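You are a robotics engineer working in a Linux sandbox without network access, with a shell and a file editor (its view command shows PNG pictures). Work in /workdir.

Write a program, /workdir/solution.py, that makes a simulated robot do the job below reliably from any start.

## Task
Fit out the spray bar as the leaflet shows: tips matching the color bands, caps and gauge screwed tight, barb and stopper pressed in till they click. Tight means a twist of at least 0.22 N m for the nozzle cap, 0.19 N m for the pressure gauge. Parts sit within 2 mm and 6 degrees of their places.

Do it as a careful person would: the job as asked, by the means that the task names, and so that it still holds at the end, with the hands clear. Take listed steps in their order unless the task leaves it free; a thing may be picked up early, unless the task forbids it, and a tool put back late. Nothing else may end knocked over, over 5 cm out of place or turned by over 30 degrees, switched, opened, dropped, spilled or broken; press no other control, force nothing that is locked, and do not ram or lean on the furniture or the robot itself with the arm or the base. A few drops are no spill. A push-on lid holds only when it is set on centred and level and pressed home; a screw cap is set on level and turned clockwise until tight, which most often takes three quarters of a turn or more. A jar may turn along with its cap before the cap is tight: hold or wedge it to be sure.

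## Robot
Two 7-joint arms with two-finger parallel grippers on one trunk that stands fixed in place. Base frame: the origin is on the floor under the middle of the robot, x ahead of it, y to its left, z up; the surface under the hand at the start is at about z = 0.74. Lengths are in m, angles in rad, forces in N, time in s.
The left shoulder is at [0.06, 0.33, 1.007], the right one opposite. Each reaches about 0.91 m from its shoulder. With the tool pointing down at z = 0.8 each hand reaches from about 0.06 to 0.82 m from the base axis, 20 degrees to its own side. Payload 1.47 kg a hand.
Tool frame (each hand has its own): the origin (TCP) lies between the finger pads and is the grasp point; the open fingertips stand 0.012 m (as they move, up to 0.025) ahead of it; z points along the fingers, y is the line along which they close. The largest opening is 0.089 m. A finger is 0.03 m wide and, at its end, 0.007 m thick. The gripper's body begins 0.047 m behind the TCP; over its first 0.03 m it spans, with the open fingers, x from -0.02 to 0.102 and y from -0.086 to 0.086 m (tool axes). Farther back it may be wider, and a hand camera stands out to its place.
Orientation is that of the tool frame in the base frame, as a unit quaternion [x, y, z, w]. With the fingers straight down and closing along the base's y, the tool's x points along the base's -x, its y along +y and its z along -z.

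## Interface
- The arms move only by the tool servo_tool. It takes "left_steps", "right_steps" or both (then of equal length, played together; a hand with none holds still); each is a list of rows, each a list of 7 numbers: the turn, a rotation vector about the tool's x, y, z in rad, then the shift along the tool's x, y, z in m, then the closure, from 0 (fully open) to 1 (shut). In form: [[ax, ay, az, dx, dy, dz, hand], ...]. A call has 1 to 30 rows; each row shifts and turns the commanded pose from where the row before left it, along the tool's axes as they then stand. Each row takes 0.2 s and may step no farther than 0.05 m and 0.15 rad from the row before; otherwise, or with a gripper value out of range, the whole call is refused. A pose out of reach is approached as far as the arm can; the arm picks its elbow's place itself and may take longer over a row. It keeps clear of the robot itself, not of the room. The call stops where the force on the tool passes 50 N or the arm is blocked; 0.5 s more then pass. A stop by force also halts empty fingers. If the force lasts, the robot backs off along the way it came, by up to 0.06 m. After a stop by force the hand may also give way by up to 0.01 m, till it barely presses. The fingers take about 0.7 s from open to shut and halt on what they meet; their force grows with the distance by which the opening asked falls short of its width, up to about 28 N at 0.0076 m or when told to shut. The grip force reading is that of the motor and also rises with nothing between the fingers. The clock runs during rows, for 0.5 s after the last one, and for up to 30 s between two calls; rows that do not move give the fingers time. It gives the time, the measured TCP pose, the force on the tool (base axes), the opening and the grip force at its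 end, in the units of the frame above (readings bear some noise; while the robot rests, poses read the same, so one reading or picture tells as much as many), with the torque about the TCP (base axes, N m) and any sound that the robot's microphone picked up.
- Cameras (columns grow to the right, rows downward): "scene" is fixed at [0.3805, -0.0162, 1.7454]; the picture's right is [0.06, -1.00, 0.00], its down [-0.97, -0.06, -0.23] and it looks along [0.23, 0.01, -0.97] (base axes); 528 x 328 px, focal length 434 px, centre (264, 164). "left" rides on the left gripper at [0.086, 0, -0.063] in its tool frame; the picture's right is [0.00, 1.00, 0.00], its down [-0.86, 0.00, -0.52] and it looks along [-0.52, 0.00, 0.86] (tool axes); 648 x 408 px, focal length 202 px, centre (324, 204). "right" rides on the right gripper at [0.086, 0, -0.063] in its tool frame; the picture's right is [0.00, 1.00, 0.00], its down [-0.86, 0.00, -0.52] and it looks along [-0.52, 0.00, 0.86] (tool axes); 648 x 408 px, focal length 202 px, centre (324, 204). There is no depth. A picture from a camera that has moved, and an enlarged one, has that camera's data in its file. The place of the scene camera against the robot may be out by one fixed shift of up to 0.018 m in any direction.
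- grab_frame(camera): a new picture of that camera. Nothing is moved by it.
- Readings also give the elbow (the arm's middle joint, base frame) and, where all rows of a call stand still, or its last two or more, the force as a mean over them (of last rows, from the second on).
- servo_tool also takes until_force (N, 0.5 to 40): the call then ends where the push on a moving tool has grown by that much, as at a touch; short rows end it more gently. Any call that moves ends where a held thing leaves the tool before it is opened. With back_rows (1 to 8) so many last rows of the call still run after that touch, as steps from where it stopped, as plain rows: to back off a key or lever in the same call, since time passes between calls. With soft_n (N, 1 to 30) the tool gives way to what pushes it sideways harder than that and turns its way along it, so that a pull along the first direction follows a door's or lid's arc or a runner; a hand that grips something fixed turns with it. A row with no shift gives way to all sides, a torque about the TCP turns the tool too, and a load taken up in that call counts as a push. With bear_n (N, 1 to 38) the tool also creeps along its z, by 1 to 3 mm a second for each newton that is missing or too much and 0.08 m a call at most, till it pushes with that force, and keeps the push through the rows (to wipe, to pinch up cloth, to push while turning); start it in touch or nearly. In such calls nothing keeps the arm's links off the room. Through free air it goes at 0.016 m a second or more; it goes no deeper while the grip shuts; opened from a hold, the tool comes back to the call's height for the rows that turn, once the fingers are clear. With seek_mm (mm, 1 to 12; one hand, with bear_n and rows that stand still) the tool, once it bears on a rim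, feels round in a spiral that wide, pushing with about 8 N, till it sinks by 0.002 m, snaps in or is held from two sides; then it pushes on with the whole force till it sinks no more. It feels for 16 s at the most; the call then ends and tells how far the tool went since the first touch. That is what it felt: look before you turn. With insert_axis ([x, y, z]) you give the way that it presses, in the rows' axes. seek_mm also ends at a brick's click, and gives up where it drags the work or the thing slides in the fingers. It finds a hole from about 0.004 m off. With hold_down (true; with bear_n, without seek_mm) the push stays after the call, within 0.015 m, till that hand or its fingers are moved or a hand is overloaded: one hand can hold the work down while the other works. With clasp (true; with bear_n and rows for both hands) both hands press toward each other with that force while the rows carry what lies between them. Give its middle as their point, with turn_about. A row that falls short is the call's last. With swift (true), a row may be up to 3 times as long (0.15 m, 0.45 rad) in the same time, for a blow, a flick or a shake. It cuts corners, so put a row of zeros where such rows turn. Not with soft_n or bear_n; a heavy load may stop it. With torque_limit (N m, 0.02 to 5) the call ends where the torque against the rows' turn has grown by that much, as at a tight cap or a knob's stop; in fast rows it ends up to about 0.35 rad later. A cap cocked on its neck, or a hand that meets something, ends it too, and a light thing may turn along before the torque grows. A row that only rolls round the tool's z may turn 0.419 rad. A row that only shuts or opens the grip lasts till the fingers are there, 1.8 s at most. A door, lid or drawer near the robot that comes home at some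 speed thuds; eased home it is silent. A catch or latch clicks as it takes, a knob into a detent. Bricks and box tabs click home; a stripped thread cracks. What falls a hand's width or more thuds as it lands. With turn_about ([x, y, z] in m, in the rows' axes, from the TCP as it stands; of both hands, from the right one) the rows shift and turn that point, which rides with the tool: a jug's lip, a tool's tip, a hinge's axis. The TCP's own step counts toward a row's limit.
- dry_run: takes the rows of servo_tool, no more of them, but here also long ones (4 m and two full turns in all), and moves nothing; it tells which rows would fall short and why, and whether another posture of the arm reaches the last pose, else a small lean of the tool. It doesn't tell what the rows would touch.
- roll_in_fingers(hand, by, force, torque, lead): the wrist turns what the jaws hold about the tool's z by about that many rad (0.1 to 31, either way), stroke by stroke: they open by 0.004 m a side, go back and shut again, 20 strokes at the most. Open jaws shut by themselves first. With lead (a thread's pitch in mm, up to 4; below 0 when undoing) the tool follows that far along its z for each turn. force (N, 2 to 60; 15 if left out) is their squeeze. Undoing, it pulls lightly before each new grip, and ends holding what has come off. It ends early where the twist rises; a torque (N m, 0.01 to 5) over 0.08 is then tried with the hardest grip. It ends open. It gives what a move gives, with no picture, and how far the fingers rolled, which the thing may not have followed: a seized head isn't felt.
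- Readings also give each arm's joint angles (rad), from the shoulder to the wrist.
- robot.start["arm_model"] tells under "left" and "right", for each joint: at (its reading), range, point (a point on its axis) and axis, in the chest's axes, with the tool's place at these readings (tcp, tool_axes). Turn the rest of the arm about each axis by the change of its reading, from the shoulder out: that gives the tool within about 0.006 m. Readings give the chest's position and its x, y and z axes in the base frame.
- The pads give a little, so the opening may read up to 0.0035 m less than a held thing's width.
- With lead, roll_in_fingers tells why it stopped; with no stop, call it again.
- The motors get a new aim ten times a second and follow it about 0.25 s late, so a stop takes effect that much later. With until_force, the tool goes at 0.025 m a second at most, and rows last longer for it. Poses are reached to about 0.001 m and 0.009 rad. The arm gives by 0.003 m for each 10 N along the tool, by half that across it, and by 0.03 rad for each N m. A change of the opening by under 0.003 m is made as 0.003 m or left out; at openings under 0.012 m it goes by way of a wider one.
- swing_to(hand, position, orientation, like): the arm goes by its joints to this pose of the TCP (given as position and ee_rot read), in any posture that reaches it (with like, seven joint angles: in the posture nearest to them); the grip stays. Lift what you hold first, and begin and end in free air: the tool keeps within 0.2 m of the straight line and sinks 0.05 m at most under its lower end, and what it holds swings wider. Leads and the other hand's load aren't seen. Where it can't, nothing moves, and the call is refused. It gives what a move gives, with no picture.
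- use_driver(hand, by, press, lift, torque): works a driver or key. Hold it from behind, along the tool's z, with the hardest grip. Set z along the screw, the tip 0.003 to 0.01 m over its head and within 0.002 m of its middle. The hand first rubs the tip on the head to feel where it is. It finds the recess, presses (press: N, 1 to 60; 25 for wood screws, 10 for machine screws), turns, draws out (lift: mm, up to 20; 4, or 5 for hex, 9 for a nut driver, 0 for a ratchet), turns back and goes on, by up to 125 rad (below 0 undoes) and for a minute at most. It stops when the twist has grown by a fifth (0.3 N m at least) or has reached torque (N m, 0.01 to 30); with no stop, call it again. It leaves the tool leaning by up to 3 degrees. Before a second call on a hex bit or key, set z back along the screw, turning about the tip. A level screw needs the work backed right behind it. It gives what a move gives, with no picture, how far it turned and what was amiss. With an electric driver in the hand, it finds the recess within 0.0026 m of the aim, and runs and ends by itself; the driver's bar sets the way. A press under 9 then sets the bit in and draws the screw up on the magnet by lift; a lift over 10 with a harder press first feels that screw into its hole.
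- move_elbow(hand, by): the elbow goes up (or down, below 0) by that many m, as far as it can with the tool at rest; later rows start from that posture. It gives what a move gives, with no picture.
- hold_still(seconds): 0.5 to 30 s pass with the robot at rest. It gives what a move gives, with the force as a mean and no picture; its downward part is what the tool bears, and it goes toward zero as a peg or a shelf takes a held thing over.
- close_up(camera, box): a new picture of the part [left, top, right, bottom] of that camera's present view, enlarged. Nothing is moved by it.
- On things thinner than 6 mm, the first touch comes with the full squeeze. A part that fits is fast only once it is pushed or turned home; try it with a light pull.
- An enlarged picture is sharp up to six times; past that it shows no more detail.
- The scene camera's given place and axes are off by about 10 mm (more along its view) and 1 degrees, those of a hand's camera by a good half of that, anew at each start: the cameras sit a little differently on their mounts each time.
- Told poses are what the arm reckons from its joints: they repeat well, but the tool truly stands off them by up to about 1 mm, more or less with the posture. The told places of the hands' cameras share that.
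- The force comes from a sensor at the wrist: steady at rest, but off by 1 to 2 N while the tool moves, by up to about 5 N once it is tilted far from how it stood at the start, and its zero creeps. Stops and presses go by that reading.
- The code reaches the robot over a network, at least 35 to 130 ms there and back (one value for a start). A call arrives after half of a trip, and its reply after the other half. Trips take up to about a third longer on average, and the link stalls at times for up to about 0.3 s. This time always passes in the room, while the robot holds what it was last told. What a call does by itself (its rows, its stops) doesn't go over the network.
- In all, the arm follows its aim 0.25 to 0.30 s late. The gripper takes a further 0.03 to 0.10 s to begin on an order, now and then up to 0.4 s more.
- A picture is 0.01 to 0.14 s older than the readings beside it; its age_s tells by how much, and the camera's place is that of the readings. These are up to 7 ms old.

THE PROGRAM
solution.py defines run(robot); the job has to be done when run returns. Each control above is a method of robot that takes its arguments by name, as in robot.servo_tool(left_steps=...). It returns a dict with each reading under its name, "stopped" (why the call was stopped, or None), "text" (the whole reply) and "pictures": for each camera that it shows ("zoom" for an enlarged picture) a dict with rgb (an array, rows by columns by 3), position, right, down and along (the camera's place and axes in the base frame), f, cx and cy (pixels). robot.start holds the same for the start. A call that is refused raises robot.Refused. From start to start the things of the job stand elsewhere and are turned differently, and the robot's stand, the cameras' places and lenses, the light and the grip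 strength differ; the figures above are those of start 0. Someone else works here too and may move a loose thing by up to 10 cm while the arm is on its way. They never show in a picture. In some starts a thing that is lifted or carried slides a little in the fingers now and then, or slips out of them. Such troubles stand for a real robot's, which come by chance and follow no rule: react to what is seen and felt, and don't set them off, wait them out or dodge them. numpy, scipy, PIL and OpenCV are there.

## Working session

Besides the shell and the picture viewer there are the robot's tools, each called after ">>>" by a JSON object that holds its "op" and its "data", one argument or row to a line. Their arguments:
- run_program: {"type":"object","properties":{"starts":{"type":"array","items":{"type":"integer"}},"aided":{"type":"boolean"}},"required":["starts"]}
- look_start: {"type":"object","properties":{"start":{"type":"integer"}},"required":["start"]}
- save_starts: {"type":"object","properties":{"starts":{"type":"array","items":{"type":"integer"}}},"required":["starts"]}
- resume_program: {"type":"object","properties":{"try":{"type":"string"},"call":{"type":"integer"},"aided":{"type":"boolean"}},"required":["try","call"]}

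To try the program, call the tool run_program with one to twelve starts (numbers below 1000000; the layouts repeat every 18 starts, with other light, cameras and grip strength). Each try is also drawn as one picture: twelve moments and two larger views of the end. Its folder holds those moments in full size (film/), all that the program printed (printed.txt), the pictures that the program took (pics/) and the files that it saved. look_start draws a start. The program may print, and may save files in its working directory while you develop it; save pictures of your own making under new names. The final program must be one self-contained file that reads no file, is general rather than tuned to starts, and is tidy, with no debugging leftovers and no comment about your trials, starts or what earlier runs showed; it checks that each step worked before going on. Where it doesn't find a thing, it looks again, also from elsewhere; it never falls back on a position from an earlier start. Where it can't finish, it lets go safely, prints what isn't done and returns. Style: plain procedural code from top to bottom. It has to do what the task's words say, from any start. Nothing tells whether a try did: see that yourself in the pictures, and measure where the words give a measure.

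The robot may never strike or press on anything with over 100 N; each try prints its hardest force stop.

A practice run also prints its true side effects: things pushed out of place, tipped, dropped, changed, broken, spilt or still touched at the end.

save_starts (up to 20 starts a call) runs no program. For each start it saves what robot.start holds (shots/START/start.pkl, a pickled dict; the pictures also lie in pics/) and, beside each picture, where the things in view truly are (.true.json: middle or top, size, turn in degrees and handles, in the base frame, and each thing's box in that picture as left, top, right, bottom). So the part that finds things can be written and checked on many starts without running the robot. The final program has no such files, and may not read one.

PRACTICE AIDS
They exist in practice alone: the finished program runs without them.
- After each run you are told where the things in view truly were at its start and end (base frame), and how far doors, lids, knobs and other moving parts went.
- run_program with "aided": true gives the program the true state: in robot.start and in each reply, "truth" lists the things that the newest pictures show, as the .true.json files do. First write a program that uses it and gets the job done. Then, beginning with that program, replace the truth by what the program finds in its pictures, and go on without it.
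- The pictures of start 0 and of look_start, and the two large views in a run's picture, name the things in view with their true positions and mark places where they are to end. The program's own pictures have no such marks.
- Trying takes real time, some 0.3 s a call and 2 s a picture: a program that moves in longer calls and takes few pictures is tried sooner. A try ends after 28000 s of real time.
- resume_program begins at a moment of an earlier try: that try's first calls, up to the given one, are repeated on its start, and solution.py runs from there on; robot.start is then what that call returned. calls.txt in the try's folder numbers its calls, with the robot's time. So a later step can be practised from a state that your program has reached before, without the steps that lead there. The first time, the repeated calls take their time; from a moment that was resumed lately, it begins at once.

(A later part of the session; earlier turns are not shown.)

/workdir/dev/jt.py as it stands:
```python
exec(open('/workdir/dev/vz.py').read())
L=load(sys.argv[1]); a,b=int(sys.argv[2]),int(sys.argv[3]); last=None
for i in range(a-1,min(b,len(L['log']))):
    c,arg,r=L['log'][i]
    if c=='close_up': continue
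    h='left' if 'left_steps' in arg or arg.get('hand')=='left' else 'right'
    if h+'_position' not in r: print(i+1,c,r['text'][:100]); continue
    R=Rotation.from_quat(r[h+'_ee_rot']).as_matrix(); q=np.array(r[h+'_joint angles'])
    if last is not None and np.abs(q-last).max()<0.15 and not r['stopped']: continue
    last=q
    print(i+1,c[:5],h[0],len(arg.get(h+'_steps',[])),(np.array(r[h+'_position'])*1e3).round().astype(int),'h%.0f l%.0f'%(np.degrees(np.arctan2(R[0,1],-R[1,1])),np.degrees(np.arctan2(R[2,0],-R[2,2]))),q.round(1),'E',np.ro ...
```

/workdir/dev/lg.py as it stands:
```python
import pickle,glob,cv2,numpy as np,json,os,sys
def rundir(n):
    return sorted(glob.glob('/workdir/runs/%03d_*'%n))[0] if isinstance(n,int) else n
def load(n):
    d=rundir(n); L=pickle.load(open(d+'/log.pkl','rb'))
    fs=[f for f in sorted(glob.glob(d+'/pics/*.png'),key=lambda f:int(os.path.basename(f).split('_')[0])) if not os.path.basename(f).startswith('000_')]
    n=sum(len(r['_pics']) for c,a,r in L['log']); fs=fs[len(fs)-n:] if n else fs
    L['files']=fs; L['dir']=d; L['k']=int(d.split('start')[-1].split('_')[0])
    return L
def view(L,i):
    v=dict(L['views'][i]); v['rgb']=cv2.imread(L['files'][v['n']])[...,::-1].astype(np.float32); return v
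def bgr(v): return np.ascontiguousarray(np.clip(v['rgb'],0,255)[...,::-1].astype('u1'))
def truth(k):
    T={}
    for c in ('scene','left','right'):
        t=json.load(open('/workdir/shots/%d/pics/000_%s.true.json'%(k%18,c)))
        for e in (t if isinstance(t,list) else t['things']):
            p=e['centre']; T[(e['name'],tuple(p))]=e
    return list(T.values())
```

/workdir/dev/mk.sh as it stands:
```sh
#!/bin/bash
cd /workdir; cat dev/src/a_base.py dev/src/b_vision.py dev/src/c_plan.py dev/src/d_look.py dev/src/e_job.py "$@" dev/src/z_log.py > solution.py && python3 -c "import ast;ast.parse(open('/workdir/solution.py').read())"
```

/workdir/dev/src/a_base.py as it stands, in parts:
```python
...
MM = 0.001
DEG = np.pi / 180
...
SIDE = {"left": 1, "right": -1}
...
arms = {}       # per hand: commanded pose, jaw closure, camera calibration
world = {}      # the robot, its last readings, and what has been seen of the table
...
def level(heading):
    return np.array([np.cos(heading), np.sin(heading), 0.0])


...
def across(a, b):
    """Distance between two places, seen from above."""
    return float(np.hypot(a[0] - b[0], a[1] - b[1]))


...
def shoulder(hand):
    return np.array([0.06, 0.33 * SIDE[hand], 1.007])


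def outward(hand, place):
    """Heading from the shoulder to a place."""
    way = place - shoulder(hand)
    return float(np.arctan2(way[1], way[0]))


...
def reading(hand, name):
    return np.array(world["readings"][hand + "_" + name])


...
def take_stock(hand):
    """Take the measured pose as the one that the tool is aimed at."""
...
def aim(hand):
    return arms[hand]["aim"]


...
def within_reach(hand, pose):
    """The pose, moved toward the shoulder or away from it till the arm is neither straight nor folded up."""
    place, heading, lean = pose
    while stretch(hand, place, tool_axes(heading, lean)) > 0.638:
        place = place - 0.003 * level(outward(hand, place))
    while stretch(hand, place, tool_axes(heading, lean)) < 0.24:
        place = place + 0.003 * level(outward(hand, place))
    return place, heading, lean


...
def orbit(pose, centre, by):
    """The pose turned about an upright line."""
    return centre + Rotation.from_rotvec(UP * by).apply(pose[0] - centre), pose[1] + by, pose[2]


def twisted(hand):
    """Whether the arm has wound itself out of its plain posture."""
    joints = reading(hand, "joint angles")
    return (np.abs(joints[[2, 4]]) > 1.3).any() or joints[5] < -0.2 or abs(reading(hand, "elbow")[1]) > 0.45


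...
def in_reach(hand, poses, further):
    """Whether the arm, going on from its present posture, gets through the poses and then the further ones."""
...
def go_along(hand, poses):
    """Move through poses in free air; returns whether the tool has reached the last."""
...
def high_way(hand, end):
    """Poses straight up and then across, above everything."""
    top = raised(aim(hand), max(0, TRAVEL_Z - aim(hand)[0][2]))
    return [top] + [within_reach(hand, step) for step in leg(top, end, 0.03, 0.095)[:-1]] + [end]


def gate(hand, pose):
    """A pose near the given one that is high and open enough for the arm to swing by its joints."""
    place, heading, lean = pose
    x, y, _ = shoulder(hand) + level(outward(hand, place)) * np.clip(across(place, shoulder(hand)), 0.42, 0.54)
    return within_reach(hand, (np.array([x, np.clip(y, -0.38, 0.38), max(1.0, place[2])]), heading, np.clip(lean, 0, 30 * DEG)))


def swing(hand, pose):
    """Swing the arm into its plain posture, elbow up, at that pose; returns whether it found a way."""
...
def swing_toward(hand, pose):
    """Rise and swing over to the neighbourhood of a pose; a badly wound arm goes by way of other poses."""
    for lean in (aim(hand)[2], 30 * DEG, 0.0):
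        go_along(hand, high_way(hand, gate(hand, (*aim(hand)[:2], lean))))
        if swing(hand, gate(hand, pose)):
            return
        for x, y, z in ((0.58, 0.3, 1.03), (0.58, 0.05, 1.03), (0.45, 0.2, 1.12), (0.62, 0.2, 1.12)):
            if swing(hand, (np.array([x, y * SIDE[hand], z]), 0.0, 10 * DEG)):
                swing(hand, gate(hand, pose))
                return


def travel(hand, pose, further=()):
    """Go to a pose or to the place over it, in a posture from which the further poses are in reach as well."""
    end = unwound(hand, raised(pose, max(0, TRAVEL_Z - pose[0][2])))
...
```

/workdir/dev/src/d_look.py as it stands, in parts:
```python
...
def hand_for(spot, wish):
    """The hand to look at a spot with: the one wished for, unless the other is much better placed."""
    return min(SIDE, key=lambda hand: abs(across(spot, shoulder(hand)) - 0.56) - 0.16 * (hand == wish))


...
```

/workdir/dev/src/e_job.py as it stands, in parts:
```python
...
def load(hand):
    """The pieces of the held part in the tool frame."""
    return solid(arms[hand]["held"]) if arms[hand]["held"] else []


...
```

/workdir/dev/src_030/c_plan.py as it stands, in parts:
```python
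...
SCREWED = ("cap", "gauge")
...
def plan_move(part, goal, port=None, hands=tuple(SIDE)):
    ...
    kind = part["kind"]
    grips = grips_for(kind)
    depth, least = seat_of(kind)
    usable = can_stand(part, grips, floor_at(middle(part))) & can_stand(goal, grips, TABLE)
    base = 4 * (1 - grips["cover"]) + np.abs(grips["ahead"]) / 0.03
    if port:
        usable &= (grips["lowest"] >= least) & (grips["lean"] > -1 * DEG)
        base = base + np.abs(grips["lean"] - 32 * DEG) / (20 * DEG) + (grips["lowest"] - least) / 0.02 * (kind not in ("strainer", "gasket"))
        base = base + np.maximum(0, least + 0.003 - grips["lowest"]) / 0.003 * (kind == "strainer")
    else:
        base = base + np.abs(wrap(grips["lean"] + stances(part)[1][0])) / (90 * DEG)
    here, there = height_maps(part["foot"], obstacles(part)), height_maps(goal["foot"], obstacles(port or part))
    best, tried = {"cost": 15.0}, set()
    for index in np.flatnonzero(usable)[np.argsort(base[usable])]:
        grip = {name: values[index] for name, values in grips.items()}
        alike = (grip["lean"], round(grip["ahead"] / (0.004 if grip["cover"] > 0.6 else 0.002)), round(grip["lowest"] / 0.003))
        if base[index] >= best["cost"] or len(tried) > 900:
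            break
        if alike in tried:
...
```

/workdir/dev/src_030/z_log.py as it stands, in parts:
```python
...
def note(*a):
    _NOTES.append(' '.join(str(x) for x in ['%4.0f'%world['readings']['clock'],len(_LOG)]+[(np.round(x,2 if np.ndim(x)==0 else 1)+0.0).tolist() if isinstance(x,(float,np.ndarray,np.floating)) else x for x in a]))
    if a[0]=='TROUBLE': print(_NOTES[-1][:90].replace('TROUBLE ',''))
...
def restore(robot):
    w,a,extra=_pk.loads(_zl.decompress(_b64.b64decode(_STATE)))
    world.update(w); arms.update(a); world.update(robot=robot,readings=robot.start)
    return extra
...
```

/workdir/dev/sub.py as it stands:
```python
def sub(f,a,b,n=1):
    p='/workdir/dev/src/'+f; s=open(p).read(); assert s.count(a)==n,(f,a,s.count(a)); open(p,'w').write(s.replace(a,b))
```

View /workdir/v/b.png

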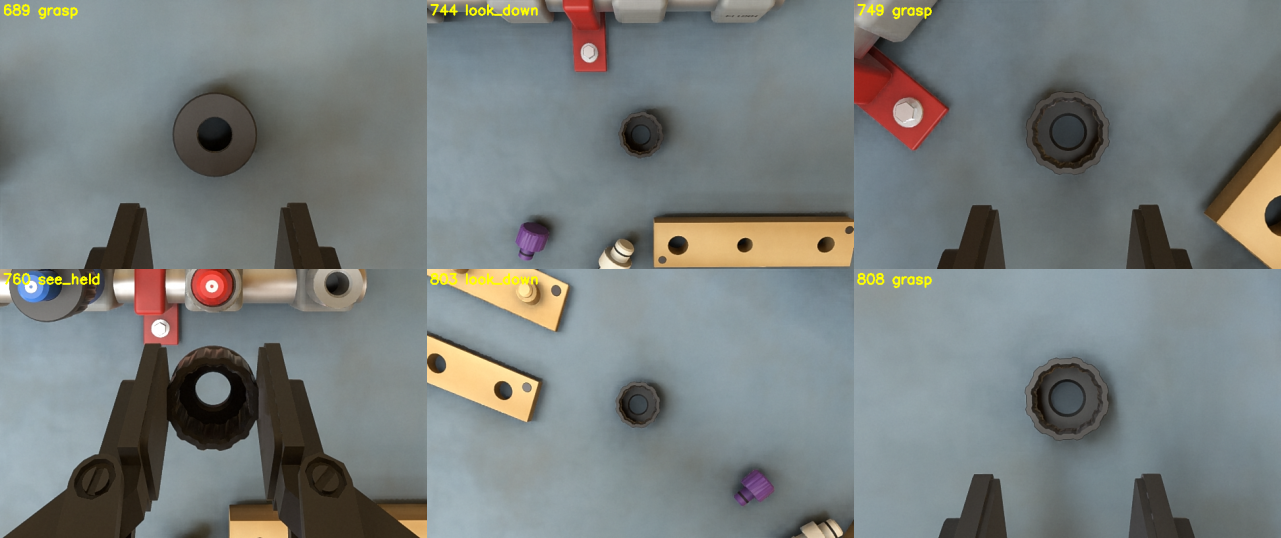

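View /workdir/v/a.png

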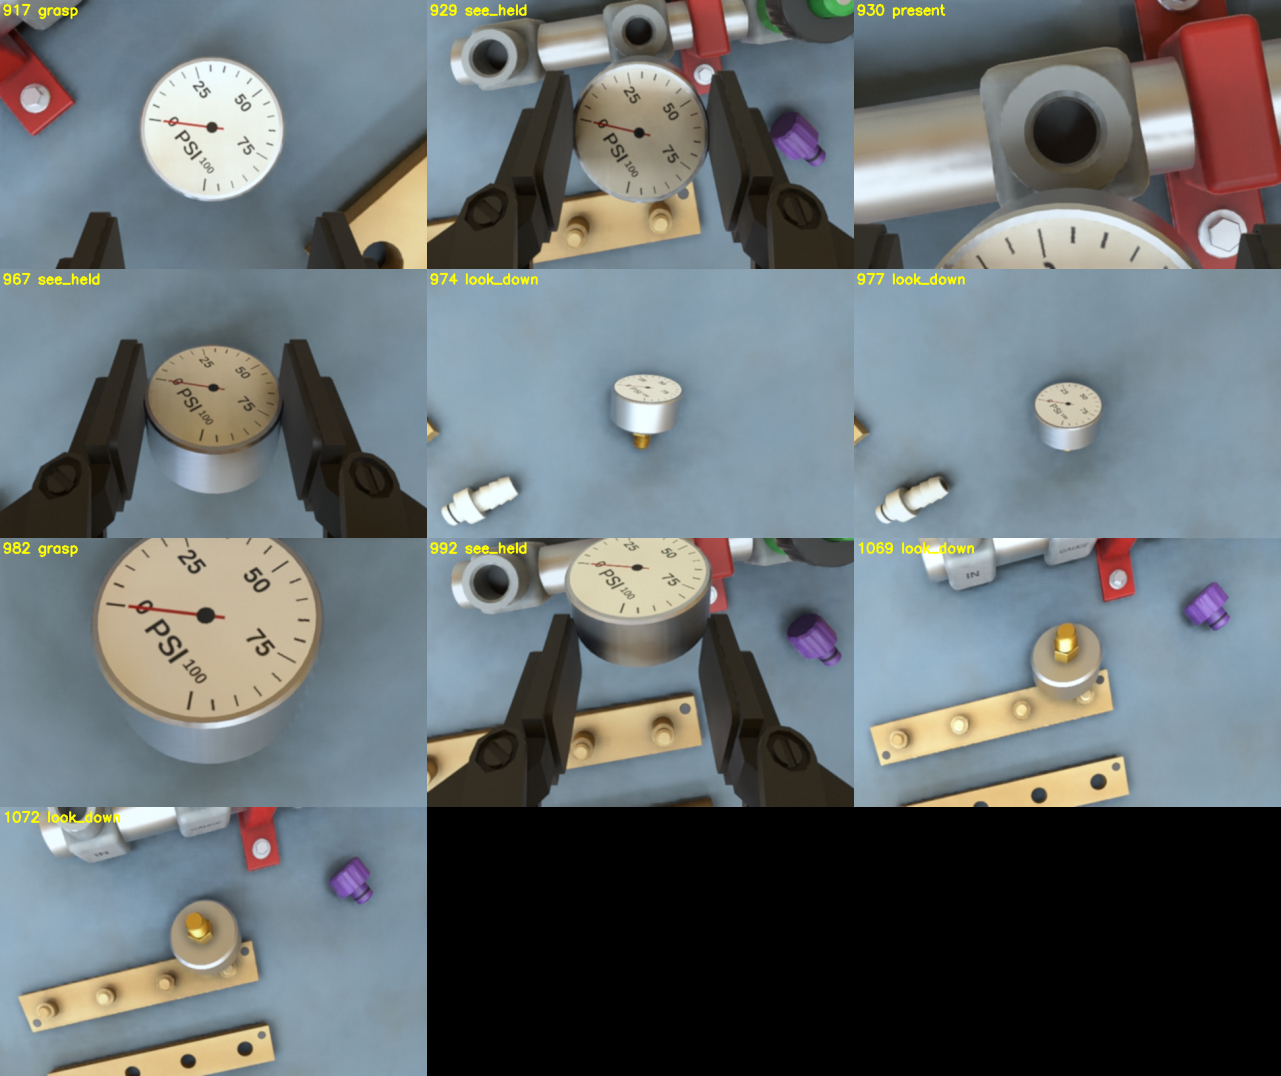

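```bash
cd /workdir; awk '$2>=1165 && $2<=1260' runs/031_start64/notes.txt | cut -c1-210 | head -40; echo; awk '$2>=822 && $2<=850' runs/031_start67/notes.txt | cut -c1-210; echo; awk '$2<=70' runs/031_start73/notes.txt | cut -c1-210; echo; grep -h "held gauge" runs/03*/notes.txt | cut -c10-120
```

```text
1621 1167 held gauge [1.3, 0.1] 0.62 slid [0.6, 0.2, -2.4] 1.09 0.79 49.1
1621 1168 port gauge port [1.3, -0.9] 0.98
1628 1173 feed [0.0, 0.0] True -1.48 17.91 [-0.4, 0.4] [-0.6, 0.0, -0.2]
1630 1174 bear 10.0 {} 2.0 [-0.6, 0.3, -0.1] [-3.8, 1.7, 8.2] 49.1  
1632 1175 bear 2.0 {'soft_n': 3.0} 1.8 [-0.9, 0.8, -4.1] [0.2, -0.4, -0.4] 49.1  
1632 1175 sought 2.61 13.81 [-1.1, 0.8]
1649 1176 bear 10.0 {'seek_mm': 4} 17.2 [-0.7, 0.1, -2.2] [-5.8, 1.8, 12.4] 48.8  
1651 1177 bear 2.0 {'soft_n': 3.0} 1.8 [-0.6, 0.2, -2.1] [1.5, -2.7, 2.6] 48.8  
1651 1177 sought 4.17 11.7 [-0.3, 0.4]
1656 1180 turn 60.24 -1.0 5.68 [4.7, -4.5, 5.1] 0.03 False 
1660 1182 TROUBLE the left arm does not reach its pose [0.7, 0.1, 0.8]
1673 1190 sits gauge [0.3, 1.1, 0.8] 0.74
1673 1190 PLAN gauge [701.5, 114.2] 0 relay left 15.14 [-20.0, 5.0, 325.0, 55.0] 9.5 0.0 1.0
1708 1195 hover gauge [-1.2, 0.9, 0.0] 0.79
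1715 1198 down False [0.3, -0.2, 0.7] [0.4, -0.7, 0.1]
1717 1200 shut 49.6 27.3 [0.3, -0.8, 0.1]
1720 1203 TROUBLE the left arm stopped on its way: stopped in row 4 (left hand): the force on the tool passed its limit at 52 N (the readings are from after the stop); the commanded pose is now the measured one
1724 1206 TROUBLE safe the left arm stopped on its way: stopped in row 4 (left hand): the force on the tool passed its limit at 50 N (the readings are from after the stop); the commanded pose is now the measure
1727 1209 TROUBLE safe the left arm stopped on its way: stopped in row 6 (left hand): the held thing left the tool; the commanded pose is now the measured one
1733 1216 sits gauge [-1.4, 0.7, 4.3] 0.77
1733 1216 PLAN gauge [701.5, 114.2] 0 relay left 15.14 [-20.0, 5.0, 325.0, 55.0] 9.5 0.0 1.0
1768 1221 hover gauge [-1.4, 0.7, 0.0] 0.75
1775 1224 down False [0.5, 0.3, -0.1] [0.7, -1.1, 0.7]
1777 1226 shut 49.6 28.2 [0.0, -0.6, 0.3]
1788 1232 set [0.7, -0.1, 0.4] [0.7, -0.5, 0.4]
1799 1241 close []
1808 1248 close [('barb', 0.78)]
1808 1248 TROUBLE none gauge None

1103 822 REFUSED swing_to was refused: it found no way th [0.4, 1.0, 0.6, 0.5, 2.6, -1.7, -2.6]
1103 823 REFUSED swing_to was refused: it found no way th [0.4, 1.0, 0.6, 0.5, 2.6, -1.7, -2.6]
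1103 824 REFUSED swing_to was refused: it found no way th [0.4, 1.0, 0.6, 0.5, 2.6, -1.7, -2.6]
1103 825 REFUSED swing_to was refused: it found no way th [0.4, 1.0, 0.6, 0.5, 2.6, -1.7, -2.6]
1110 828 held gauge [0.6, -0.4] 0.62 slid [0.1, -0.1, -1.3] 1.18 0.63 49.5
1110 829 port gauge port [0.3, 0.2] 0.97
1114 834 TROUBLE the right arm does not reach its pose [0.7, 0.1, 0.9]
1121 840 held gauge [0.5, 0.3] 0.87 slid [0.1, 0.3, -1.0] 0.38 1.0 49.5
1125 842 set [1.1, 0.6, 0.0] [-0.6, 0.9, 0.5]

  80 51 SHORT [-1.4, 0.7, 2.6] [1.2, 1.0, -0.1, 1.0, 0.0, 0.5, 0.1]
  83 52 SHORT [3.8, 3.3, 13.0] [1.4, -0.1, -0.2, 2.2, -0.1, 0.6, 0.2]
  87 54 SHORT [-1.0, 0.4, 2.1] [1.3, 1.0, -0.2, 1.0, 0.1, 0.5, 0.1]
  90 55 SHORT [3.0, 3.2, 12.4] [1.3, -0.1, -0.2, 2.2, -0.1, 0.6, 0.2]
  95 57 SHORT [-1.4, 0.1, 1.5] [1.3, 1.0, -0.1, 1.0, 0.1, 0.5, 0.1]
  95 57 TROUBLE the right arm does not reach its pose [0.4, 0.4, 0.9]
 101 60 SHORT [4.5, 2.3, 20.6] [1.4, -0.1, -0.2, 2.2, -0.1, 0.6, 0.2]
 108 65 sits strainer [1.5, -1.3, 0.0] 0.09

held gauge [1.6, -0.1] 0.65 slid [0.8, -0.2, -1.0] 0.72 0.71 49.5
held gauge [1.0, -0.1] 0.74 slid [0.3, -0.2, -0.6] 0.61 0.76 49.9
held gauge [1.0, 0.0] 0.59 slid [-2.6, 0.0, -3.9] 3.67 0.83 50.0
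held gauge [1.2, -0.2] 0.77 slid [1.3, -0.2, 0.0] -0.25 0.78 48.8
held gauge [1.1, 0.0] 0.46 slid [0.6, -0.5, -2.0] -0.2 0.74 49.0
held gauge [2.5, -1.2] 0.54 slid [-2.1, 0.1, -4.3] 5.2 0.85 49.1
held gauge [2.4, 0.6] 0.58 slid [-1.3, -0.1, -3.5] 3.08 0.88 49.6
held gauge [0.8, -1.1] 0.63 slid [-2.6, -0.9, -1.9] 3.74 0.64 49.6
held gauge [0.7, -0.2] 0.71 slid [1.6, -0.3, 0.9] -0.84 0.74 49.9
 held gauge [1.3, 0.1] 0.62 slid [0.6, 0.2, -2.4] 1.09 0.79 49.1
 held gauge [3.0, -0.2] 0.62 slid [-1.1, 0.0, -2.8] 4.38 0.75 48.8
held gauge [0.7, -0.3] 0.76 slid [0.0, -0.2, -0.2] 0.87 0.76 48.8
held gauge [-0.4, 0.9] 0.27 slid [2.4, -1.5, 0.8] 0.62 0.29 49.6
held gauge [-0.4, -0.4] 0.41 slid [5.5, -0.3, -5.9] -7.96 0.61 49.2
held gauge [-0.1, -2.0] 0.13 slid [-1.6, -2.3, 3.0] 2.18 0.06 45.2
held gauge [0.6, -0.4] 0.62 slid [0.1, -0.1, -1.3] 1.18 0.63 49.5
held gauge [0.5, 0.3] 0.87 slid [0.1, 0.3, -1.0] 0.38 1.0 49.5
held gauge [2.0, -1.1] 0.54 slid [-2.3, -0.1, -3.8] 4.71 0.85 49.5
held gauge [1.0, -0.4] 0.56 slid [-2.7, -0.8, -2.7] 3.85 0.61 49.6
held gauge [2.0, -1.1] 0.42 slid [1.0, -0.3, -2.0] 0.2 0.55 49.6
held gauge [1.8, 0.8] 0.59 slid [-2.3, 0.1, -3.7] 3.62 0.89 49.1
held gauge [1.3, 0.0] 0.55 slid [-2.1, 0.1, -3.4] 3.63 0.73 49.9
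held gauge [0.6, -0.3] 0.72 slid [0.4, -0.3, -0.1] 0.32 0.74 50.0
held gauge [1.6, -1.1] 0.64 slid [-2.3, 0.0, -4.2] 3.36 0.87 50.0
held gauge [1.1, -0.7] 0.52 slid [-1.0, -0.1, -2.9] 2.49 0.67 49.0
```

```bash
cd /workdir; python3 dev/jt.py runs/031_start64 1160 1184 | cut -c1-200; awk '$2>=1150 && $2<=1166' runs/031_start64/notes.txt | cut -c1-210;  echo; python3 dev/jt.py runs/031_start67 812 836 | cut -c1-200;  awk '$2>=805 && $2<=822' runs/031_start67/notes.txt | cut -c1-210; echo;  python3 dev/jt.py runs/031_start73 46 58 | cut -c1-200
```

```text
1160 swing_to REFUSED swing_to was refused: it found no way there; nothing moved
1161 swing_to REFUSED swing_to was refused: it found no way there; nothing moved
1162 swing_to REFUSED swing_to was refused: it found no way there; nothing moved
1163 swing_to REFUSED swing_to was refused: it found no way there; nothing moved
1164 swing_to REFUSED swing_to was refused: it found no way there; nothing moved
1165 servo l 14 [624 143 911] h-20 l65 [-0.8  0.5  1.1  2.2 -2.9  0.4  2.5] E [0.2  0.4  1.26]  
1166 servo l 13 [623 143 848] h-20 l65 [-0.8  0.7  1.   2.2 -3.   0.6  2.4] E [0.24 0.44 1.22]  
1169 servo l 8 [689 120 847] h-20 l65 [-0.6  0.8  0.9  1.9 -2.9  0.5  2.3] E [0.28 0.42 1.19]  
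1173 servo l 16 [688 119 842] h-20 l64 [-0.6  0.8  0.9  1.9 -2.9  0.5  2.3] E [0.28 0.42 1.18] stopped in row 5 (left hand): the force on the tool changed by as much 
1178 servo l 7 [693 127 836] h-59 l64 [-0.6  1.3  1.1  1.3 -3.  -0.4  1.6] E [0.32 0.46 1.05]  
1179 servo l 4 [696 129 835] h-73 l65 [-0.2  1.6  0.8  0.4 -2.8 -1.1  1.5] E [0.35 0.34 0.97]  OUT
1181 servo l 15 [686 110 834] h27 l64 [-0.4  1.3  1.3  1.9 -2.4  1.7  2. ] E [0.34 0.39 1.07]  
1609 1150 REFUSED swing_to was refused: it found no way th [0.4, 1.0, -0.6, 0.5, -2.6, -1.7, 3.0]
1609 1151 REFUSED swing_to was refused: it found no way th [0.4, 1.0, -0.6, 0.5, -2.6, -1.7, 3.0]
1609 1152 REFUSED swing_to was refused: it found no way th [0.4, 1.0, -0.6, 0.5, -2.6, -1.7, 3.0]
1611 1154 REFUSED swing_to was refused: it found no way th [1.0, 0.4, -0.9, 1.6, -2.6, -0.8, 2.7]
1611 1155 REFUSED swing_to was refused: it found no way th [1.0, 0.4, -0.9, 1.6, -2.6, -0.8, 2.7]
1611 1156 REFUSED swing_to was refused: it found no way th [1.0, 0.4, -0.9, 1.6, -2.6, -0.8, 2.7]
1611 1157 REFUSED swing_to was refused: it found no way th [1.0, 0.4, -0.9, 1.6, -2.6, -0.8, 2.7]
1611 1158 REFUSED swing_to was refused: it found no way th [1.0, 0.4, -0.9, 1.6, -2.6, -0.8, 2.7]
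1614 1159 SHORT [-0.6, 0.5, -0.4] [0.4, 1.0, -0.6, 0.5, -2.6, -1.7, 3.0]
1614 1160 REFUSED swing_to was refused: it found no way th [0.4, 1.0, -0.6, 0.5, -2.6, -1.7, 3.0]
1614 1161 REFUSED swing_to was refused: it found no way th [0.4, 1.0, -0.6, 0.5, -2.6, -1.7, 3.0]
1614 1162 REFUSED swing_to was refused: it found no way th [0.4, 1.0, -0.6, 0.5, -2.6, -1.7, 3.0]
1614 1163 REFUSED swing_to was refused: it found no way th [0.4, 1.0, -0.6, 0.5, -2.6, -1.7, 3.0]
1614 1164 REFUSED swing_to was refused: it found no way th [0.4, 1.0, -0.6, 0.5, -2.6, -1.7, 3.0]

812 swing_to REFUSED swing_to was refused: it found no way there; nothing moved
813 swing_to REFUSED swing_to was refused: it found no way there; nothing moved
814 servo r 7 [ 531  -64 1001] h10 l30 [ 0.2  0.4  0.6  1.6  2.5 -0.9 -2.3] E [ 0.2  -0.27  1.26]  
815 swing_to REFUSED swing_to was refused: it found no way there; nothing moved
816 swing_to REFUSED swing_to was refused: it found no way there; nothing moved
817 swing_to REFUSED swing_to was refused: it found no way there; nothing moved
818 swing_to REFUSED swing_to was refused: it found no way there; nothing moved
819 swing_to REFUSED swing_to was refused: it found no way there; nothing moved
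820 servo r 8 [ 530  -64 1001] h10 l4 [ 0.4  1.   0.6  0.5  2.6 -1.7 -2.6] E [ 0.3  -0.2   1.13]  
821 swing_to REFUSED swing_to was refused: it found no way there; nothing moved
822 swing_to REFUSED swing_to was refused: it found no way there; nothing moved
823 swing_to REFUSED swing_to was refused: it found no way there; nothing moved
824 swing_to REFUSED swing_to was refused: it found no way there; nothing moved
825 swing_to REFUSED swing_to was refused: it found no way there; nothing moved
826 servo r 12 [741  54 909] h10 l56 [ 0.6  1.2  0.5  0.5  1.9 -0.8 -2.1] E [ 0.29 -0.14  1.05]  
827 servo r 12 [742  56 851] h10 l56 [ 0.5  1.3  0.6  0.7  1.5 -0.7 -1.8] E [ 0.3  -0.16  1.05]  
830 servo r 7 [747  56 850] h10 l55 [ 0.6  1.4  0.7  0.5  1.6 -0.8 -2. ] E [ 0.29 -0.14  1.02]  OUT
836 dry_run every row is in reach
1096 805 REFUSED swing_to was refused: it found no way th [0.4, 1.0, 0.7, 0.6, 2.6, -1.7, -2.6]
1096 806 REFUSED swing_to was refused: it found no way th [0.4, 1.0, 0.7, 0.6, 2.6, -1.7, -2.6]
1096 807 REFUSED swing_to was refused: it found no way th [0.4, 1.0, 0.7, 0.6, 2.6, -1.7, -2.6]
1097 809 REFUSED swing_to was refused: it found no way th [0.4, 1.0, 0.7, 0.6, 2.6, -1.7, -2.6]
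1097 810 REFUSED swing_to was refused: it found no way th [0.4, 1.0, 0.7, 0.6, 2.6, -1.7, -2.6]
1097 811 REFUSED swing_to was refused: it found no way th [0.4, 1.0, 0.7, 0.6, 2.6, -1.7, -2.6]
1097 812 REFUSED swing_to was refused: it found no way th [0.4, 1.0, 0.7, 0.6, 2.6, -1.7, -2.6]
1097 813 REFUSED swing_to was refused: it found no way th [0.4, 1.0, 0.7, 0.6, 2.6, -1.7, -2.6]
1100 815 REFUSED swing_to was refused: it found no way th [0.2, 0.4, 0.6, 1.6, 2.5, -0.9, -2.3]
1100 816 REFUSED swing_to was refused: it found no way th [0.2, 0.4, 0.6, 1.6, 2.5, -0.9, -2.3]
1100 817 REFUSED swing_to was refused: it found no way th [0.2, 0.4, 0.6, 1.6, 2.5, -0.9, -2.3]
1100 818 REFUSED swing_to was refused: it found no way th [0.2, 0.4, 0.6, 1.6, 2.5, -0.9, -2.3]
1100 819 REFUSED swing_to was refused: it found no way th [0.2, 0.4, 0.6, 1.6, 2.5, -0.9, -2.3]
1103 820 SHORT [-0.3, -0.1, 0.5] [0.4, 1.0, 0.6, 0.5, 2.6, -1.7, -2.6]
1103 821 REFUSED swing_to was refused: it found no way th [0.4, 1.0, 0.6, 0.5, 2.6, -1.7, -2.6]
1103 822 REFUSED swing_to was refused: it found no way th [0.4, 1.0, 0.6, 0.5, 2.6, -1.7, -2.6]

46 dry_run every row is in reach
47 servo r 7 [464 -34 939] h0 l34 [ 0.8 -0.1 -0.1  2.4 -0.8  0.5  1.4] E [ 0.08 -0.31  1.3 ]  
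49 servo r 5 [ 464  -34 1001] h-0 l30 [ 0.8 -0.2 -0.1  2.3 -0.6  0.7  1.1] E [ 0.07 -0.33  1.3 ]  
50 swing r 0 [ 274  167 1000] h61 l30 [ 1.4 -0.1 -0.2  2.3 -0.2  0.5  0.2] E [ 0.08 -0.31  1.3 ]  
51 servo r 13 [389 438 913] h61 l40 [ 1.2  1.  -0.1  1.   0.   0.5  0.1] E [ 0.15 -0.07  1.12]  
52 servo r 13 [ 276  170 1013] h62 l27 [ 1.4 -0.1 -0.2  2.2 -0.1  0.6  0.2] E [ 0.08 -0.31  1.3 ]  
54 servo r 13 [390 438 912] h61 l40 [ 1.3  1.  -0.2  1.   0.1  0.5  0.1] E [ 0.15 -0.07  1.12]  
55 servo r 13 [ 276  169 1012] h61 l27 [ 1.3 -0.1 -0.2  2.2 -0.1  0.6  0.2] E [ 0.08 -0.3   1.3 ]  
57 servo r 13 [389 437 912] h61 l40 [ 1.3  1.  -0.1  1.   0.1  0.5  0.1] E [ 0.15 -0.07  1.12]  
```

```bash
cd /workdir; grep "PLAN gauge" runs/031_start64/notes.txt runs/031_start67/notes.txt | cut -c1-200; python3 dev/jt.py runs/031_start64 1110 1149 | grep -v REFUSED | cut -c1-130; echo; python3 dev/jt.py runs/031_start67 772 804 | grep -v REFUSED | cut -c1-130; grep -c REFUSED runs/03*/notes.txt | grep -v ":0"
```

```text
runs/031_start64/notes.txt:1525 1087 PLAN gauge [555.8, -100.1] 180 relay right 4.31 [40.0, -30.0, 35.0, 60.0] 28.5 0.0 0.9
runs/031_start64/notes.txt:1575 1114 PLAN gauge [529.5, 12.6] 90  left 2.67 [34.3, -25.0, -20.0, 65.0] 16.5 -12.0 1.0
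runs/031_start64/notes.txt:1673 1190 PLAN gauge [701.5, 114.2] 0 relay left 15.14 [-20.0, 5.0, 325.0, 55.0] 9.5 0.0 1.0
runs/031_start64/notes.txt:1733 1216 PLAN gauge [701.5, 114.2] 0 relay left 15.14 [-20.0, 5.0, 325.0, 55.0] 9.5 0.0 1.0
runs/031_start64/notes.txt:1857 1284 PLAN gauge [532.7, -78.1] 50  right 1.2 [141.4, -15.0, 30.0, 35.0] 16.5 0.0 1.0
runs/031_start67/notes.txt:1058 774 PLAN gauge [625.6, -423.8] 0  right 3.17 [-10.0, 55.0, 10.0, 55.0] 16.5 -4.0 1.0
runs/031_start67/notes.txt:1143 854 PLAN gauge [529.6, 0.2] 0  left 0.64 [-40.0, 35.0, -20.0, 35.0] 16.5 0.0 1.0
1110 servo l 5 [432 112 910] h-34 l21 [-0.1 -0.3  0.6  2.6  0.4  0.5 -0.4] E [0.01 0.29 1.3 ]  
1112 dry_run every row is in reach
1113 servo l 5 [474  48 910] h-34 l14 [-0.2  0.   0.8  2.3 -0.   0.6  0. ] E [0.11 0.3  1.3 ]  
1115 dry_run every row is in reach
1116 servo l 18 [472 -26 820] h34 l-10 [ 0.2  0.5  0.6  1.9 -0.1  0.9  1.4] E [0.24 0.27 1.24]  
1117 dry_run every row is in reach
1120 servo l 10 [544  23 819] h37 l-25 [-0.   0.8  0.6  1.5 -0.   1.1  1.1] E [0.29 0.31 1.19]  
1126 dry_run every row is in reach
1127 servo l 26 [623 142 850] h-20 l65 [-0.4  0.5  0.7  2.2 -3.1  0.5  2.7] E [0.22 0.37 1.25]  
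1128 dry_run left hand would fall short: row 4 (row 4: the arm is stretched; short by 0.002 m and 0.122 rad; anot
1129 servo l 12 [ 574  160 1000] h-20 l30 [ 1.   0.4 -0.9  1.6 -2.6 -0.8  2.7] E [0.18 0.24 1.26]  
1141 servo l 8 [572 159 999] h-20 l3 [ 0.4  1.  -0.6  0.5 -2.6 -1.6  3. ] E [0.31 0.24 1.14]  

772 dry_run every row is in reach
773 servo r 5 [ 558 -412  910] h-9 l14 [ 0.4  0.  -0.5  2.2  0.   0.6 -0. ] E [ 0.12 -0.33  1.3 ]  
775 dry_run every row is in reach
776 servo r 11 [ 558 -412  813] h-10 l55 [-0.8  0.7  0.7  2.6  0.3 -1.  -0.5] E [ 0.23 -0.46  1.21]  
777 dry_run every row is in reach
780 servo r 8 [ 622 -422  814] h-10 l55 [-0.7  0.7  0.7  2.4  0.3 -0.9 -0.6] E [ 0.25 -0.46  1.2 ]  
786 dry_run every row is in reach
787 servo r 30 [680 -11 796] h7 l55 [ 0.3  1.1  0.7  1.6  0.9 -0.9 -1. ] E [ 0.32 -0.23  1.11]  
788 servo r 5 [741  55 850] h10 l56 [ 0.5  1.3  0.6  0.8  1.4 -0.8 -1.7] E [ 0.3  -0.16  1.06]  
789 dry_run right hand would fall short: row 2, 3, 4, 5 (row 2: the arm is stretched; short by 0.047 m and 0.0 r
790 servo r 14 [ 530  -65 1000] h10 l30 [-0.1  0.5  1.   1.6  2.3 -1.  -2.1] E [ 0.22 -0.29  1.26]  
802 servo r 8 [ 530  -64 1001] h10 l4 [ 0.4  1.   0.7  0.6  2.6 -1.7 -2.6] E [ 0.29 -0.2   1.14]  
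runs/031_start64/notes.txt:30
runs/031_start67/notes.txt:30
```

```bash
cd /workdir; cat > /tmp/a.py <<'E'
import glob,re,collections
C=collections.defaultdict(list)
for f in sorted(glob.glob('/workdir/runs/03[01]_*/notes.txt')):
    kind=None; cur=None
    for l in open(f):
        w=l.split()
        if len(w)<3: continue
        if w[2]=='held': kind=w[3] if w[4]!='tip' else 'tip'; cur=None
        if w[2]=='feed':
            if cur is None: cur=[0,0,0]; C[kind].append(cur)
            cur[0]+=1
        if w[2]=='bear' and cur is not None and 'seek' in l: cur[2]+=1
        if w[2]=='sought' and cur is not None: cur[1]+=1
        if w[2] in('sits','turn'): cur=None
for k,v in C.items(): print(k,len(v),collections.Counter(map(tuple,v)).most_common())
E
python3 /tmp/a.py; cat dev/xr.py dev/xn.py dev/mkstate.py
```

```text
strainer 96 [((1, 0, 0), 84), ((1, 1, 0), 11), ((1, 2, 1), 1)]
gasket 95 [((1, 0, 0), 95)]
tip 92 [((1, 0, 0), 63), ((1, 1, 0), 20), ((1, 2, 1), 9)]
cap 95 [((1, 0, 0), 69), ((1, 1, 0), 17), ((4, 8, 4), 6), ((1, 2, 1), 2), ((4, 10, 6), 1)]
gauge 21 [((1, 0, 0), 13), ((1, 1, 0), 6), ((1, 2, 1), 1), ((4, 8, 4), 1)]
barb 19 [((1, 0, 0), 13), ((1, 1, 0), 4), ((1, 2, 1), 2)]
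stopper 18 [((1, 0, 0), 11), ((1, 1, 0), 4), ((1, 2, 1), 3)]

def begin(robot):
    restore(robot)

_steps2 = steps
def steps():
    todo = world.setdefault("todo", [i for i, (k, p) in enumerate(_steps2()) if not is_fitted(k, p)][:_N])
    return [s for i, s in enumerate(_steps2()) if i <= todo[-1]]
# usage: mkstate.py RUN [own call number]  -> dev/state.py, prints the call to resume from
import sys; sys.path.insert(0,'/workdir/dev')
from lg import *; import base64,zlib
L=load(sys.argv[1] if '/' in sys.argv[1] else int(sys.argv[1])); total=len(open(L['dir']+'/calls.txt').read().strip().split('\n')); off=total-sum('REFUSED' not in r['text'][:8] for c,a,r in L['log'])
if len(sys.argv)<3:
    print('offset',off,[(k,pickle.loads(v)[2].get('tag','')) for k,v in L['chk'].items()]); sys.exit()
k=int(sys.argv[2]); open('/workdir/dev/state.py','w').write('\n_STATE=%r\n'%base64.b64encode(zlib.compress(L['chk'][k])))
print('resume',os.path.basename(L['dir']),'call',off+k-sum('REFUSED' in r['text'][:8] for c,a,r in L['log'][:k]))
```

```bash
cd /workdir; python3 - <<'E'
exec(open('/workdir/dev/sub.py').read())
sub('a_base.py','''    place, heading, lean = pose
    x, y, _ = shoulder(hand) + level(outward(hand, place)) * np.clip(across(place, shoulder(hand)), 0.42, 0.54)
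    return within_reach(hand, (np.array([x, np.clip(y, -0.38, 0.38), max(1.0, place[2])]), heading, np.clip(lean, 0, 30 * DEG)))
''','''    place, heading, lean = pose
    farther = 0.35 * max(0, np.sin(lean) - 0.5)
    x, y, _ = shoulder(hand) + level(outward(hand, place)) * (np.clip(across(place, shoulder(hand)), 0.42, 0.54) + farther)
    return within_reach(hand, (np.array([x, np.clip(y, -0.38, 0.38), max(1.0 - farther / 3, place[2])]), heading, max(0, lean)))
''')
sub('a_base.py','''    """Rise and swing over to the neighbourhood of a pose; a badly wound arm goes by way of other poses."""
    for lean in (aim(hand)[2], 30 * DEG, 0.0):
        go_along(hand, high_way(hand, gate(hand, (*aim(hand)[:2], lean))))
        if swing(hand, gate(hand, pose)):
            return
        for x, y, z in ((0.58, 0.3, 1.03), (0.58, 0.05, 1.03), (0.45, 0.2, 1.12), (0.62, 0.2, 1.12)):
            if swing(hand, (np.array([x, y * SIDE[hand], z]), 0.0, 10 * DEG)):
                swing(hand, gate(hand, pose))
                return
''','''    """Rise and swing over to the neighbourhood of a pose; a badly wound arm goes by way of other poses."""
    place, heading, lean = aim(hand)
    others = [(np.array([x, y * SIDE[hand], z]), 0.0, 10 * DEG)
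              for x, y, z in ((0.58, 0.3, 1.03), (0.58, 0.05, 1.03), (0.45, 0.2, 1.12), (0.62, 0.2, 1.12))]
    for turn in ((heading, lean), (outward(hand, place), 50 * DEG), (heading, 30 * DEG), (heading, 0.0)):
        go_along(hand, high_way(hand, gate(hand, (place, *turn))))
        note("gate", np.degrees(turn), reading(hand, "joint angles")) if twisted(hand) else None
        if swing(hand, gate(hand, pose)):
            return
        if any(swing(hand, other) for other in [aim(hand)] + others):
            swing(hand, gate(hand, pose))
            return
''')
sub('d_look.py','''    return min(SIDE, key=lambda hand: abs(across(spot, shoulder(hand)) - 0.56) - 0.16 * (hand == wish))
''','''    return min(SIDE, key=lambda hand: abs(across(spot, shoulder(hand)) - 0.56) + 2 * max(0, -SIDE[hand] * spot[1] - 0.17)
               - 0.16 * (hand == wish))
''')
sub('c_plan.py','''        base = base + np.maximum(0, least + 0.003 - grips["lowest"]) / 0.003 * (kind == "strainer")
''','''        base = base + np.maximum(0, least + 0.003 - grips["lowest"]) / 0.003 * (kind == "strainer")
        base = base + np.maximum(0, grips["lean"] - 45 * DEG) / (6 * DEG) * (kind in SCREWED)
''')
E
cat > dev/x11.py <<'E'

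def run(robot):
    restore(robot)
    hand = max(SIDE, key=lambda h: abs(reading(h, "joint angles")[4]))
    world["at work"] = hand
    arms[hand]["aim"] = (None, 0.0, 0.0); arms[hand]["closure"] = 1.0
    take_stock(hand)
    goal = aim(hand)
    note("start", hand, goal[0] / MM, np.degrees(goal[1:]), reading(hand, "joint angles"))
    swing_toward(hand, goal)
    note("swung", aim(hand)[0] / MM, np.degrees(aim(hand)[1:]), reading(hand, "joint angles"))
    travel(hand, goal)
    note("there", aim(hand)[0] / MM, np.degrees(aim(hand)[1:]), reading(hand, "joint angles"))
    port = world["ports"][1]
    note("strokes", [in_reach(hand, [goal], [orbit(goal, port["foot"], t * DEG) for t in ts]) for ts in ((-25, -50), (25, 50), (-25, -50, 0, 25, 50))])
    print("\n".join(_NOTES))
E
python3 dev/mkstate.py runs/031_start64; python3 dev/mkstate.py runs/031_start67; python3 dev/mkstate.py runs/031_start64 $(python3 -c "
import pickle;print(max(k for k in pickle.load(open('runs/031_start64/log.pkl','rb'))['chk'] if k<1127))"); dev/mk.sh dev/state.py dev/x11.py; sed -n 1127,1128p runs/031_start64/calls.txt | cut -c1-150;  sed -n 788,789p runs/031_start67/calls.txt | cut -c1-150
```

```text
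offset 0 [(48, 'strainer'), (85, 'strainer'), (119, 'strainer'), (159, 'strainer'), (404, 'gasket'), (455, 'gasket'), (601, 'gasket'), (641, 'gasket'), (697, 'green tip'), (729, 'yellow tip'), (767, 'blue tip'), (796, 'red tip'), (833, 'cap'), (887, 'cap'), (966, 'cap'), (1021, 'cap'), (1080, 'gauge'), (1379, 'barb'), (1461, 'stopper')]
offset 0 [(48, 'strainer'), (81, 'strainer'), (113, 'strainer'), (148, 'strainer'), (182, 'gasket'), (229, 'gasket'), (266, 'gasket'), (304, 'gasket'), (343, 'green tip'), (381, 'yellow tip'), (414, 'blue tip'), (450, 'red tip'), (485, 'cap'), (539, 'cap'), (606, 'cap'), (655, 'cap'), (767, 'gauge'), (960, 'barb'), (1039, 'stopper')]
resume 031_start64 call 1080
1127 1598.5 s servo_tool
1128 1598.6 s dry_run
788 1088.8 s servo_tool
789 1088.8 s dry_run
```

>>> {"op": "resume_program", "data": {
  "try": "031_start64",
  "call": 1127
}}

```text
start 64: the program ran to its end; ended at 1612 s after 11 calls; force stops 0; side effects: bar gauge is still touched; picture: runs/032_start64/film.png
truly, at the start (base frame, m): tip strainer middle [0.551, 0.333, 0.753], turned 106.0 degrees; tip gasket middle [0.598, 0.255, 0.748], turned -88.0 degrees; green spray tip middle [0.771, -0.232, 0.75], turned -117.0 degrees; tip strainer middle [0.609, 0.003, 0.753], turned 103.0 degrees; tip gasket middle [0.59, 0.22, 0.757], turned -90.0 degrees; yellow spray tip middle [0.454, 0.009, 0.75], turned -177.0 degrees; tip strainer middle [0.654, 0.266, 0.753], turned 97.0 degrees; tip gasket middle [0.59, 0.17, 0.757], turned -90.0 degrees; blue spray tip middle [0.483, 0.05, 0.75], turned -93.0 degrees; tip strainer middle [0.367, 0.176, 0.753], turned -9.0 degrees; tip gasket middle [0.59, 0.12, 0.757], turned -90.0 degrees; red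 spray tip middle [0.601, -0.345, 0.75], turned 144.0 degrees; nozzle cap middle [0.653, -0.096, 0.749], turned 166.0 degrees; nozzle cap middle [0.429, -0.312, 0.749], turned -1.0 degrees; nozzle cap middle [0.392, -0.215, 0.749], turned -109.0 degrees; nozzle cap middle [0.604, -0.203, 0.749], turned -68.0 degrees
truly, at the end (base frame, m): tip strainer middle [0.7, 0.04, 0.8], turned 11.0 degrees; tip gasket middle [0.7, -0.036, 0.815], turned -62.0 degrees; green spray tip middle [0.7, 0.04, 0.827], turned -90.0 degrees; tip strainer middle [0.7, -0.185, 0.8], turned 83.0 degrees; tip gasket middle [0.701, 0.04, 0.815], turned -114.0 degrees; yellow spray tip middle [0.7, -0.035, 0.827], turned -143.0 degrees; tip strainer middle [0.7, -0.035, 0.799], turned 70.0 degrees; tip gasket middle [0.7, -0.11, 0.815], turned -48.0 degrees; blue spray tip middle [0.7, -0.11, 0.827], turned -86.0 degrees; tip strainer middle [0.7, -0.11, 0.799], turned -53.0 degrees; tip gasket middle [0.7, -0.185, 0.815], turned -120.0 degrees; red spray tip middle [0.7, -0.185, 0.827], turned 104.0 degrees; nozzle cap middle [0.7, 0.04, 0.816], turned -165.0 degrees; nozzle cap middle [0.7, -0.11, 0.816], turned 24.0 degrees; nozzle cap middle [0.7, -0.035, 0.816], turned -95.0 degrees; nozzle cap middle [0.7, -0.185, 0.816], turned -108.0 degrees
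1598 0 start left [622.6, 142.4, 849.5] [-20.1, 64.5] [-0.4, 0.5, 0.7, 2.2, -3.1, 0.5, 2.7]
1601 1 gate [-20.1, 64.5] [-0.5, 0.6, 0.8, 1.8, -2.7, 0.2, 2.3]
1601 2 REFUSED swing_to was refused: it found no way th [-0.5, 0.6, 0.8, 1.8, -2.7, 0.2, 2.3]
1601 3 REFUSED swing_to was refused: it found no way th [-0.5, 0.6, 0.8, 1.8, -2.7, 0.2, 2.3]
1608 5 swung [705.9, 115.1, 953.0] [-20.0, 64.2] [0.2, 0.5, 0.1, 2.1, 0.0, -0.6, 0.0]
1609 6 gate [-20.0, 64.2] [0.2, 0.5, 0.1, 2.1, 0.0, -0.6, 0.0]
1612 8 there [622.6, 142.4, 910.0] [-20.1, 64.5] [0.2, 0.4, 0.1, 2.4, 0.0, -0.8, 0.0]
1612 11 strokes [True, True, True]
```

```bash
cd /workdir; python3 dev/mkstate.py runs/031_start67 767; dev/mk.sh dev/state.py dev/x11.py
```

```text
resume 031_start67 call 767
```

>>> {"op": "resume_program", "data": {
  "try": "031_start67",
  "call": 788
}}

```text
start 67: the program ran to its end; ended at 1097 s after 7 calls; force stops 0; side effects: bar gauge is still touched; picture: runs/033_start67/film.png
truly, at the start (base frame, m): tip strainer middle [0.51, 0.1, 0.753], turned 54.0 degrees; tip gasket middle [0.689, 0.207, 0.753], turned -86.0 degrees; green spray tip middle [0.524, -0.115, 0.75], turned -122.0 degrees; tip strainer middle [0.63, 0.02, 0.753], turned -141.0 degrees; tip gasket middle [0.69, 0.17, 0.757], turned -90.0 degrees; yellow spray tip middle [0.74, 0.128, 0.75], turned 48.0 degrees; tip strainer middle [0.729, -0.075, 0.753], turned 151.0 degrees; tip gasket middle [0.69, 0.12, 0.757], turned -90.0 degrees; blue spray tip middle [0.562, 0.016, 0.75], turned 85.0 degrees; tip strainer middle [0.556, 0.096, 0.753], turned 13.0 degrees; tip gasket middle [0.69, 0.07, 0.757], turned -90.0 degrees; red spray tip middle [0.419, 0.165, 0.75], turned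 -114.0 degrees; nozzle cap middle [0.698, -0.012, 0.749], turned -77.0 degrees; nozzle cap middle [0.549, -0.317, 0.749], turned 45.0 degrees; nozzle cap middle [0.639, -0.194, 0.749], turned 168.0 degrees; nozzle cap middle [0.505, -0.199, 0.749], turned 149.0 degrees
truly, at the end (base frame, m): tip strainer middle [0.8, -0.01, 0.799], turned 28.0 degrees; tip gasket middle [0.8, -0.235, 0.815], turned -165.0 degrees; green spray tip middle [0.8, -0.01, 0.827], turned -103.0 degrees; tip strainer middle [0.8, -0.16, 0.8], turned -153.0 degrees; tip gasket middle [0.801, -0.01, 0.815], turned -110.0 degrees; yellow spray tip middle [0.8, -0.085, 0.827], turned 35.0 degrees; tip strainer middle [0.8, -0.235, 0.8], turned 139.0 degrees; tip gasket middle [0.8, -0.085, 0.815], turned -111.0 degrees; blue spray tip middle [0.8, -0.16, 0.827], turned 64.0 degrees; tip strainer middle [0.8, -0.085, 0.8], turned -15.0 degrees; tip gasket middle [0.8, -0.16, 0.815], turned -110.0 degrees; red spray tip middle [0.8, -0.235, 0.827], turned -156.0 degrees; nozzle cap middle [0.8, -0.01, 0.816], turned -89.0 degrees; nozzle cap middle [0.8, -0.235, 0.816], turned 136.0 degrees; nozzle cap middle [0.8, -0.085, 0.816], turned 179.0 degrees; nozzle cap middle [0.8, -0.16, 0.816], turned -132.0 degrees
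1089 0 start right [740.5, 54.7, 850.2] [9.9, 55.7] [0.5, 1.3, 0.6, 0.8, 1.4, -0.8, -1.7]
1092 1 gate [9.9, 55.7] [0.3, 0.6, 0.7, 1.8, 1.4, -0.8, -1.2]
1095 2 swung [629.9, -7.7, 962.6] [9.8, 55.7] [1.5, 0.6, -0.9, 2.0, 1.1, -0.2, -0.4]
1097 4 there [740.5, 54.7, 910.0] [9.9, 55.7] [1.2, 1.1, -0.8, 1.5, 1.0, 0.1, -0.1]
1097 5 DRY 4 2 right hand would fall short: row 6 (row 6: the arm is stretched; short by 0.014 m and 0.227 rad; no clear posture reaches the last pose from here; it  [1.2, 1.1, -0.8, 1.5, 1.0, 0.1, -0.1]
1097 7 DRY 4 5 right hand would fall short: row 6, 7 (row 6: the arm is stretched; short by 0.014 m and 0.227 rad; another posture of the arm reaches the last pose) [1.2, 1.1, -0.8, 1.5, 1.0, 0.1, -0.1]
1097 7 strokes [False, True, False]
```

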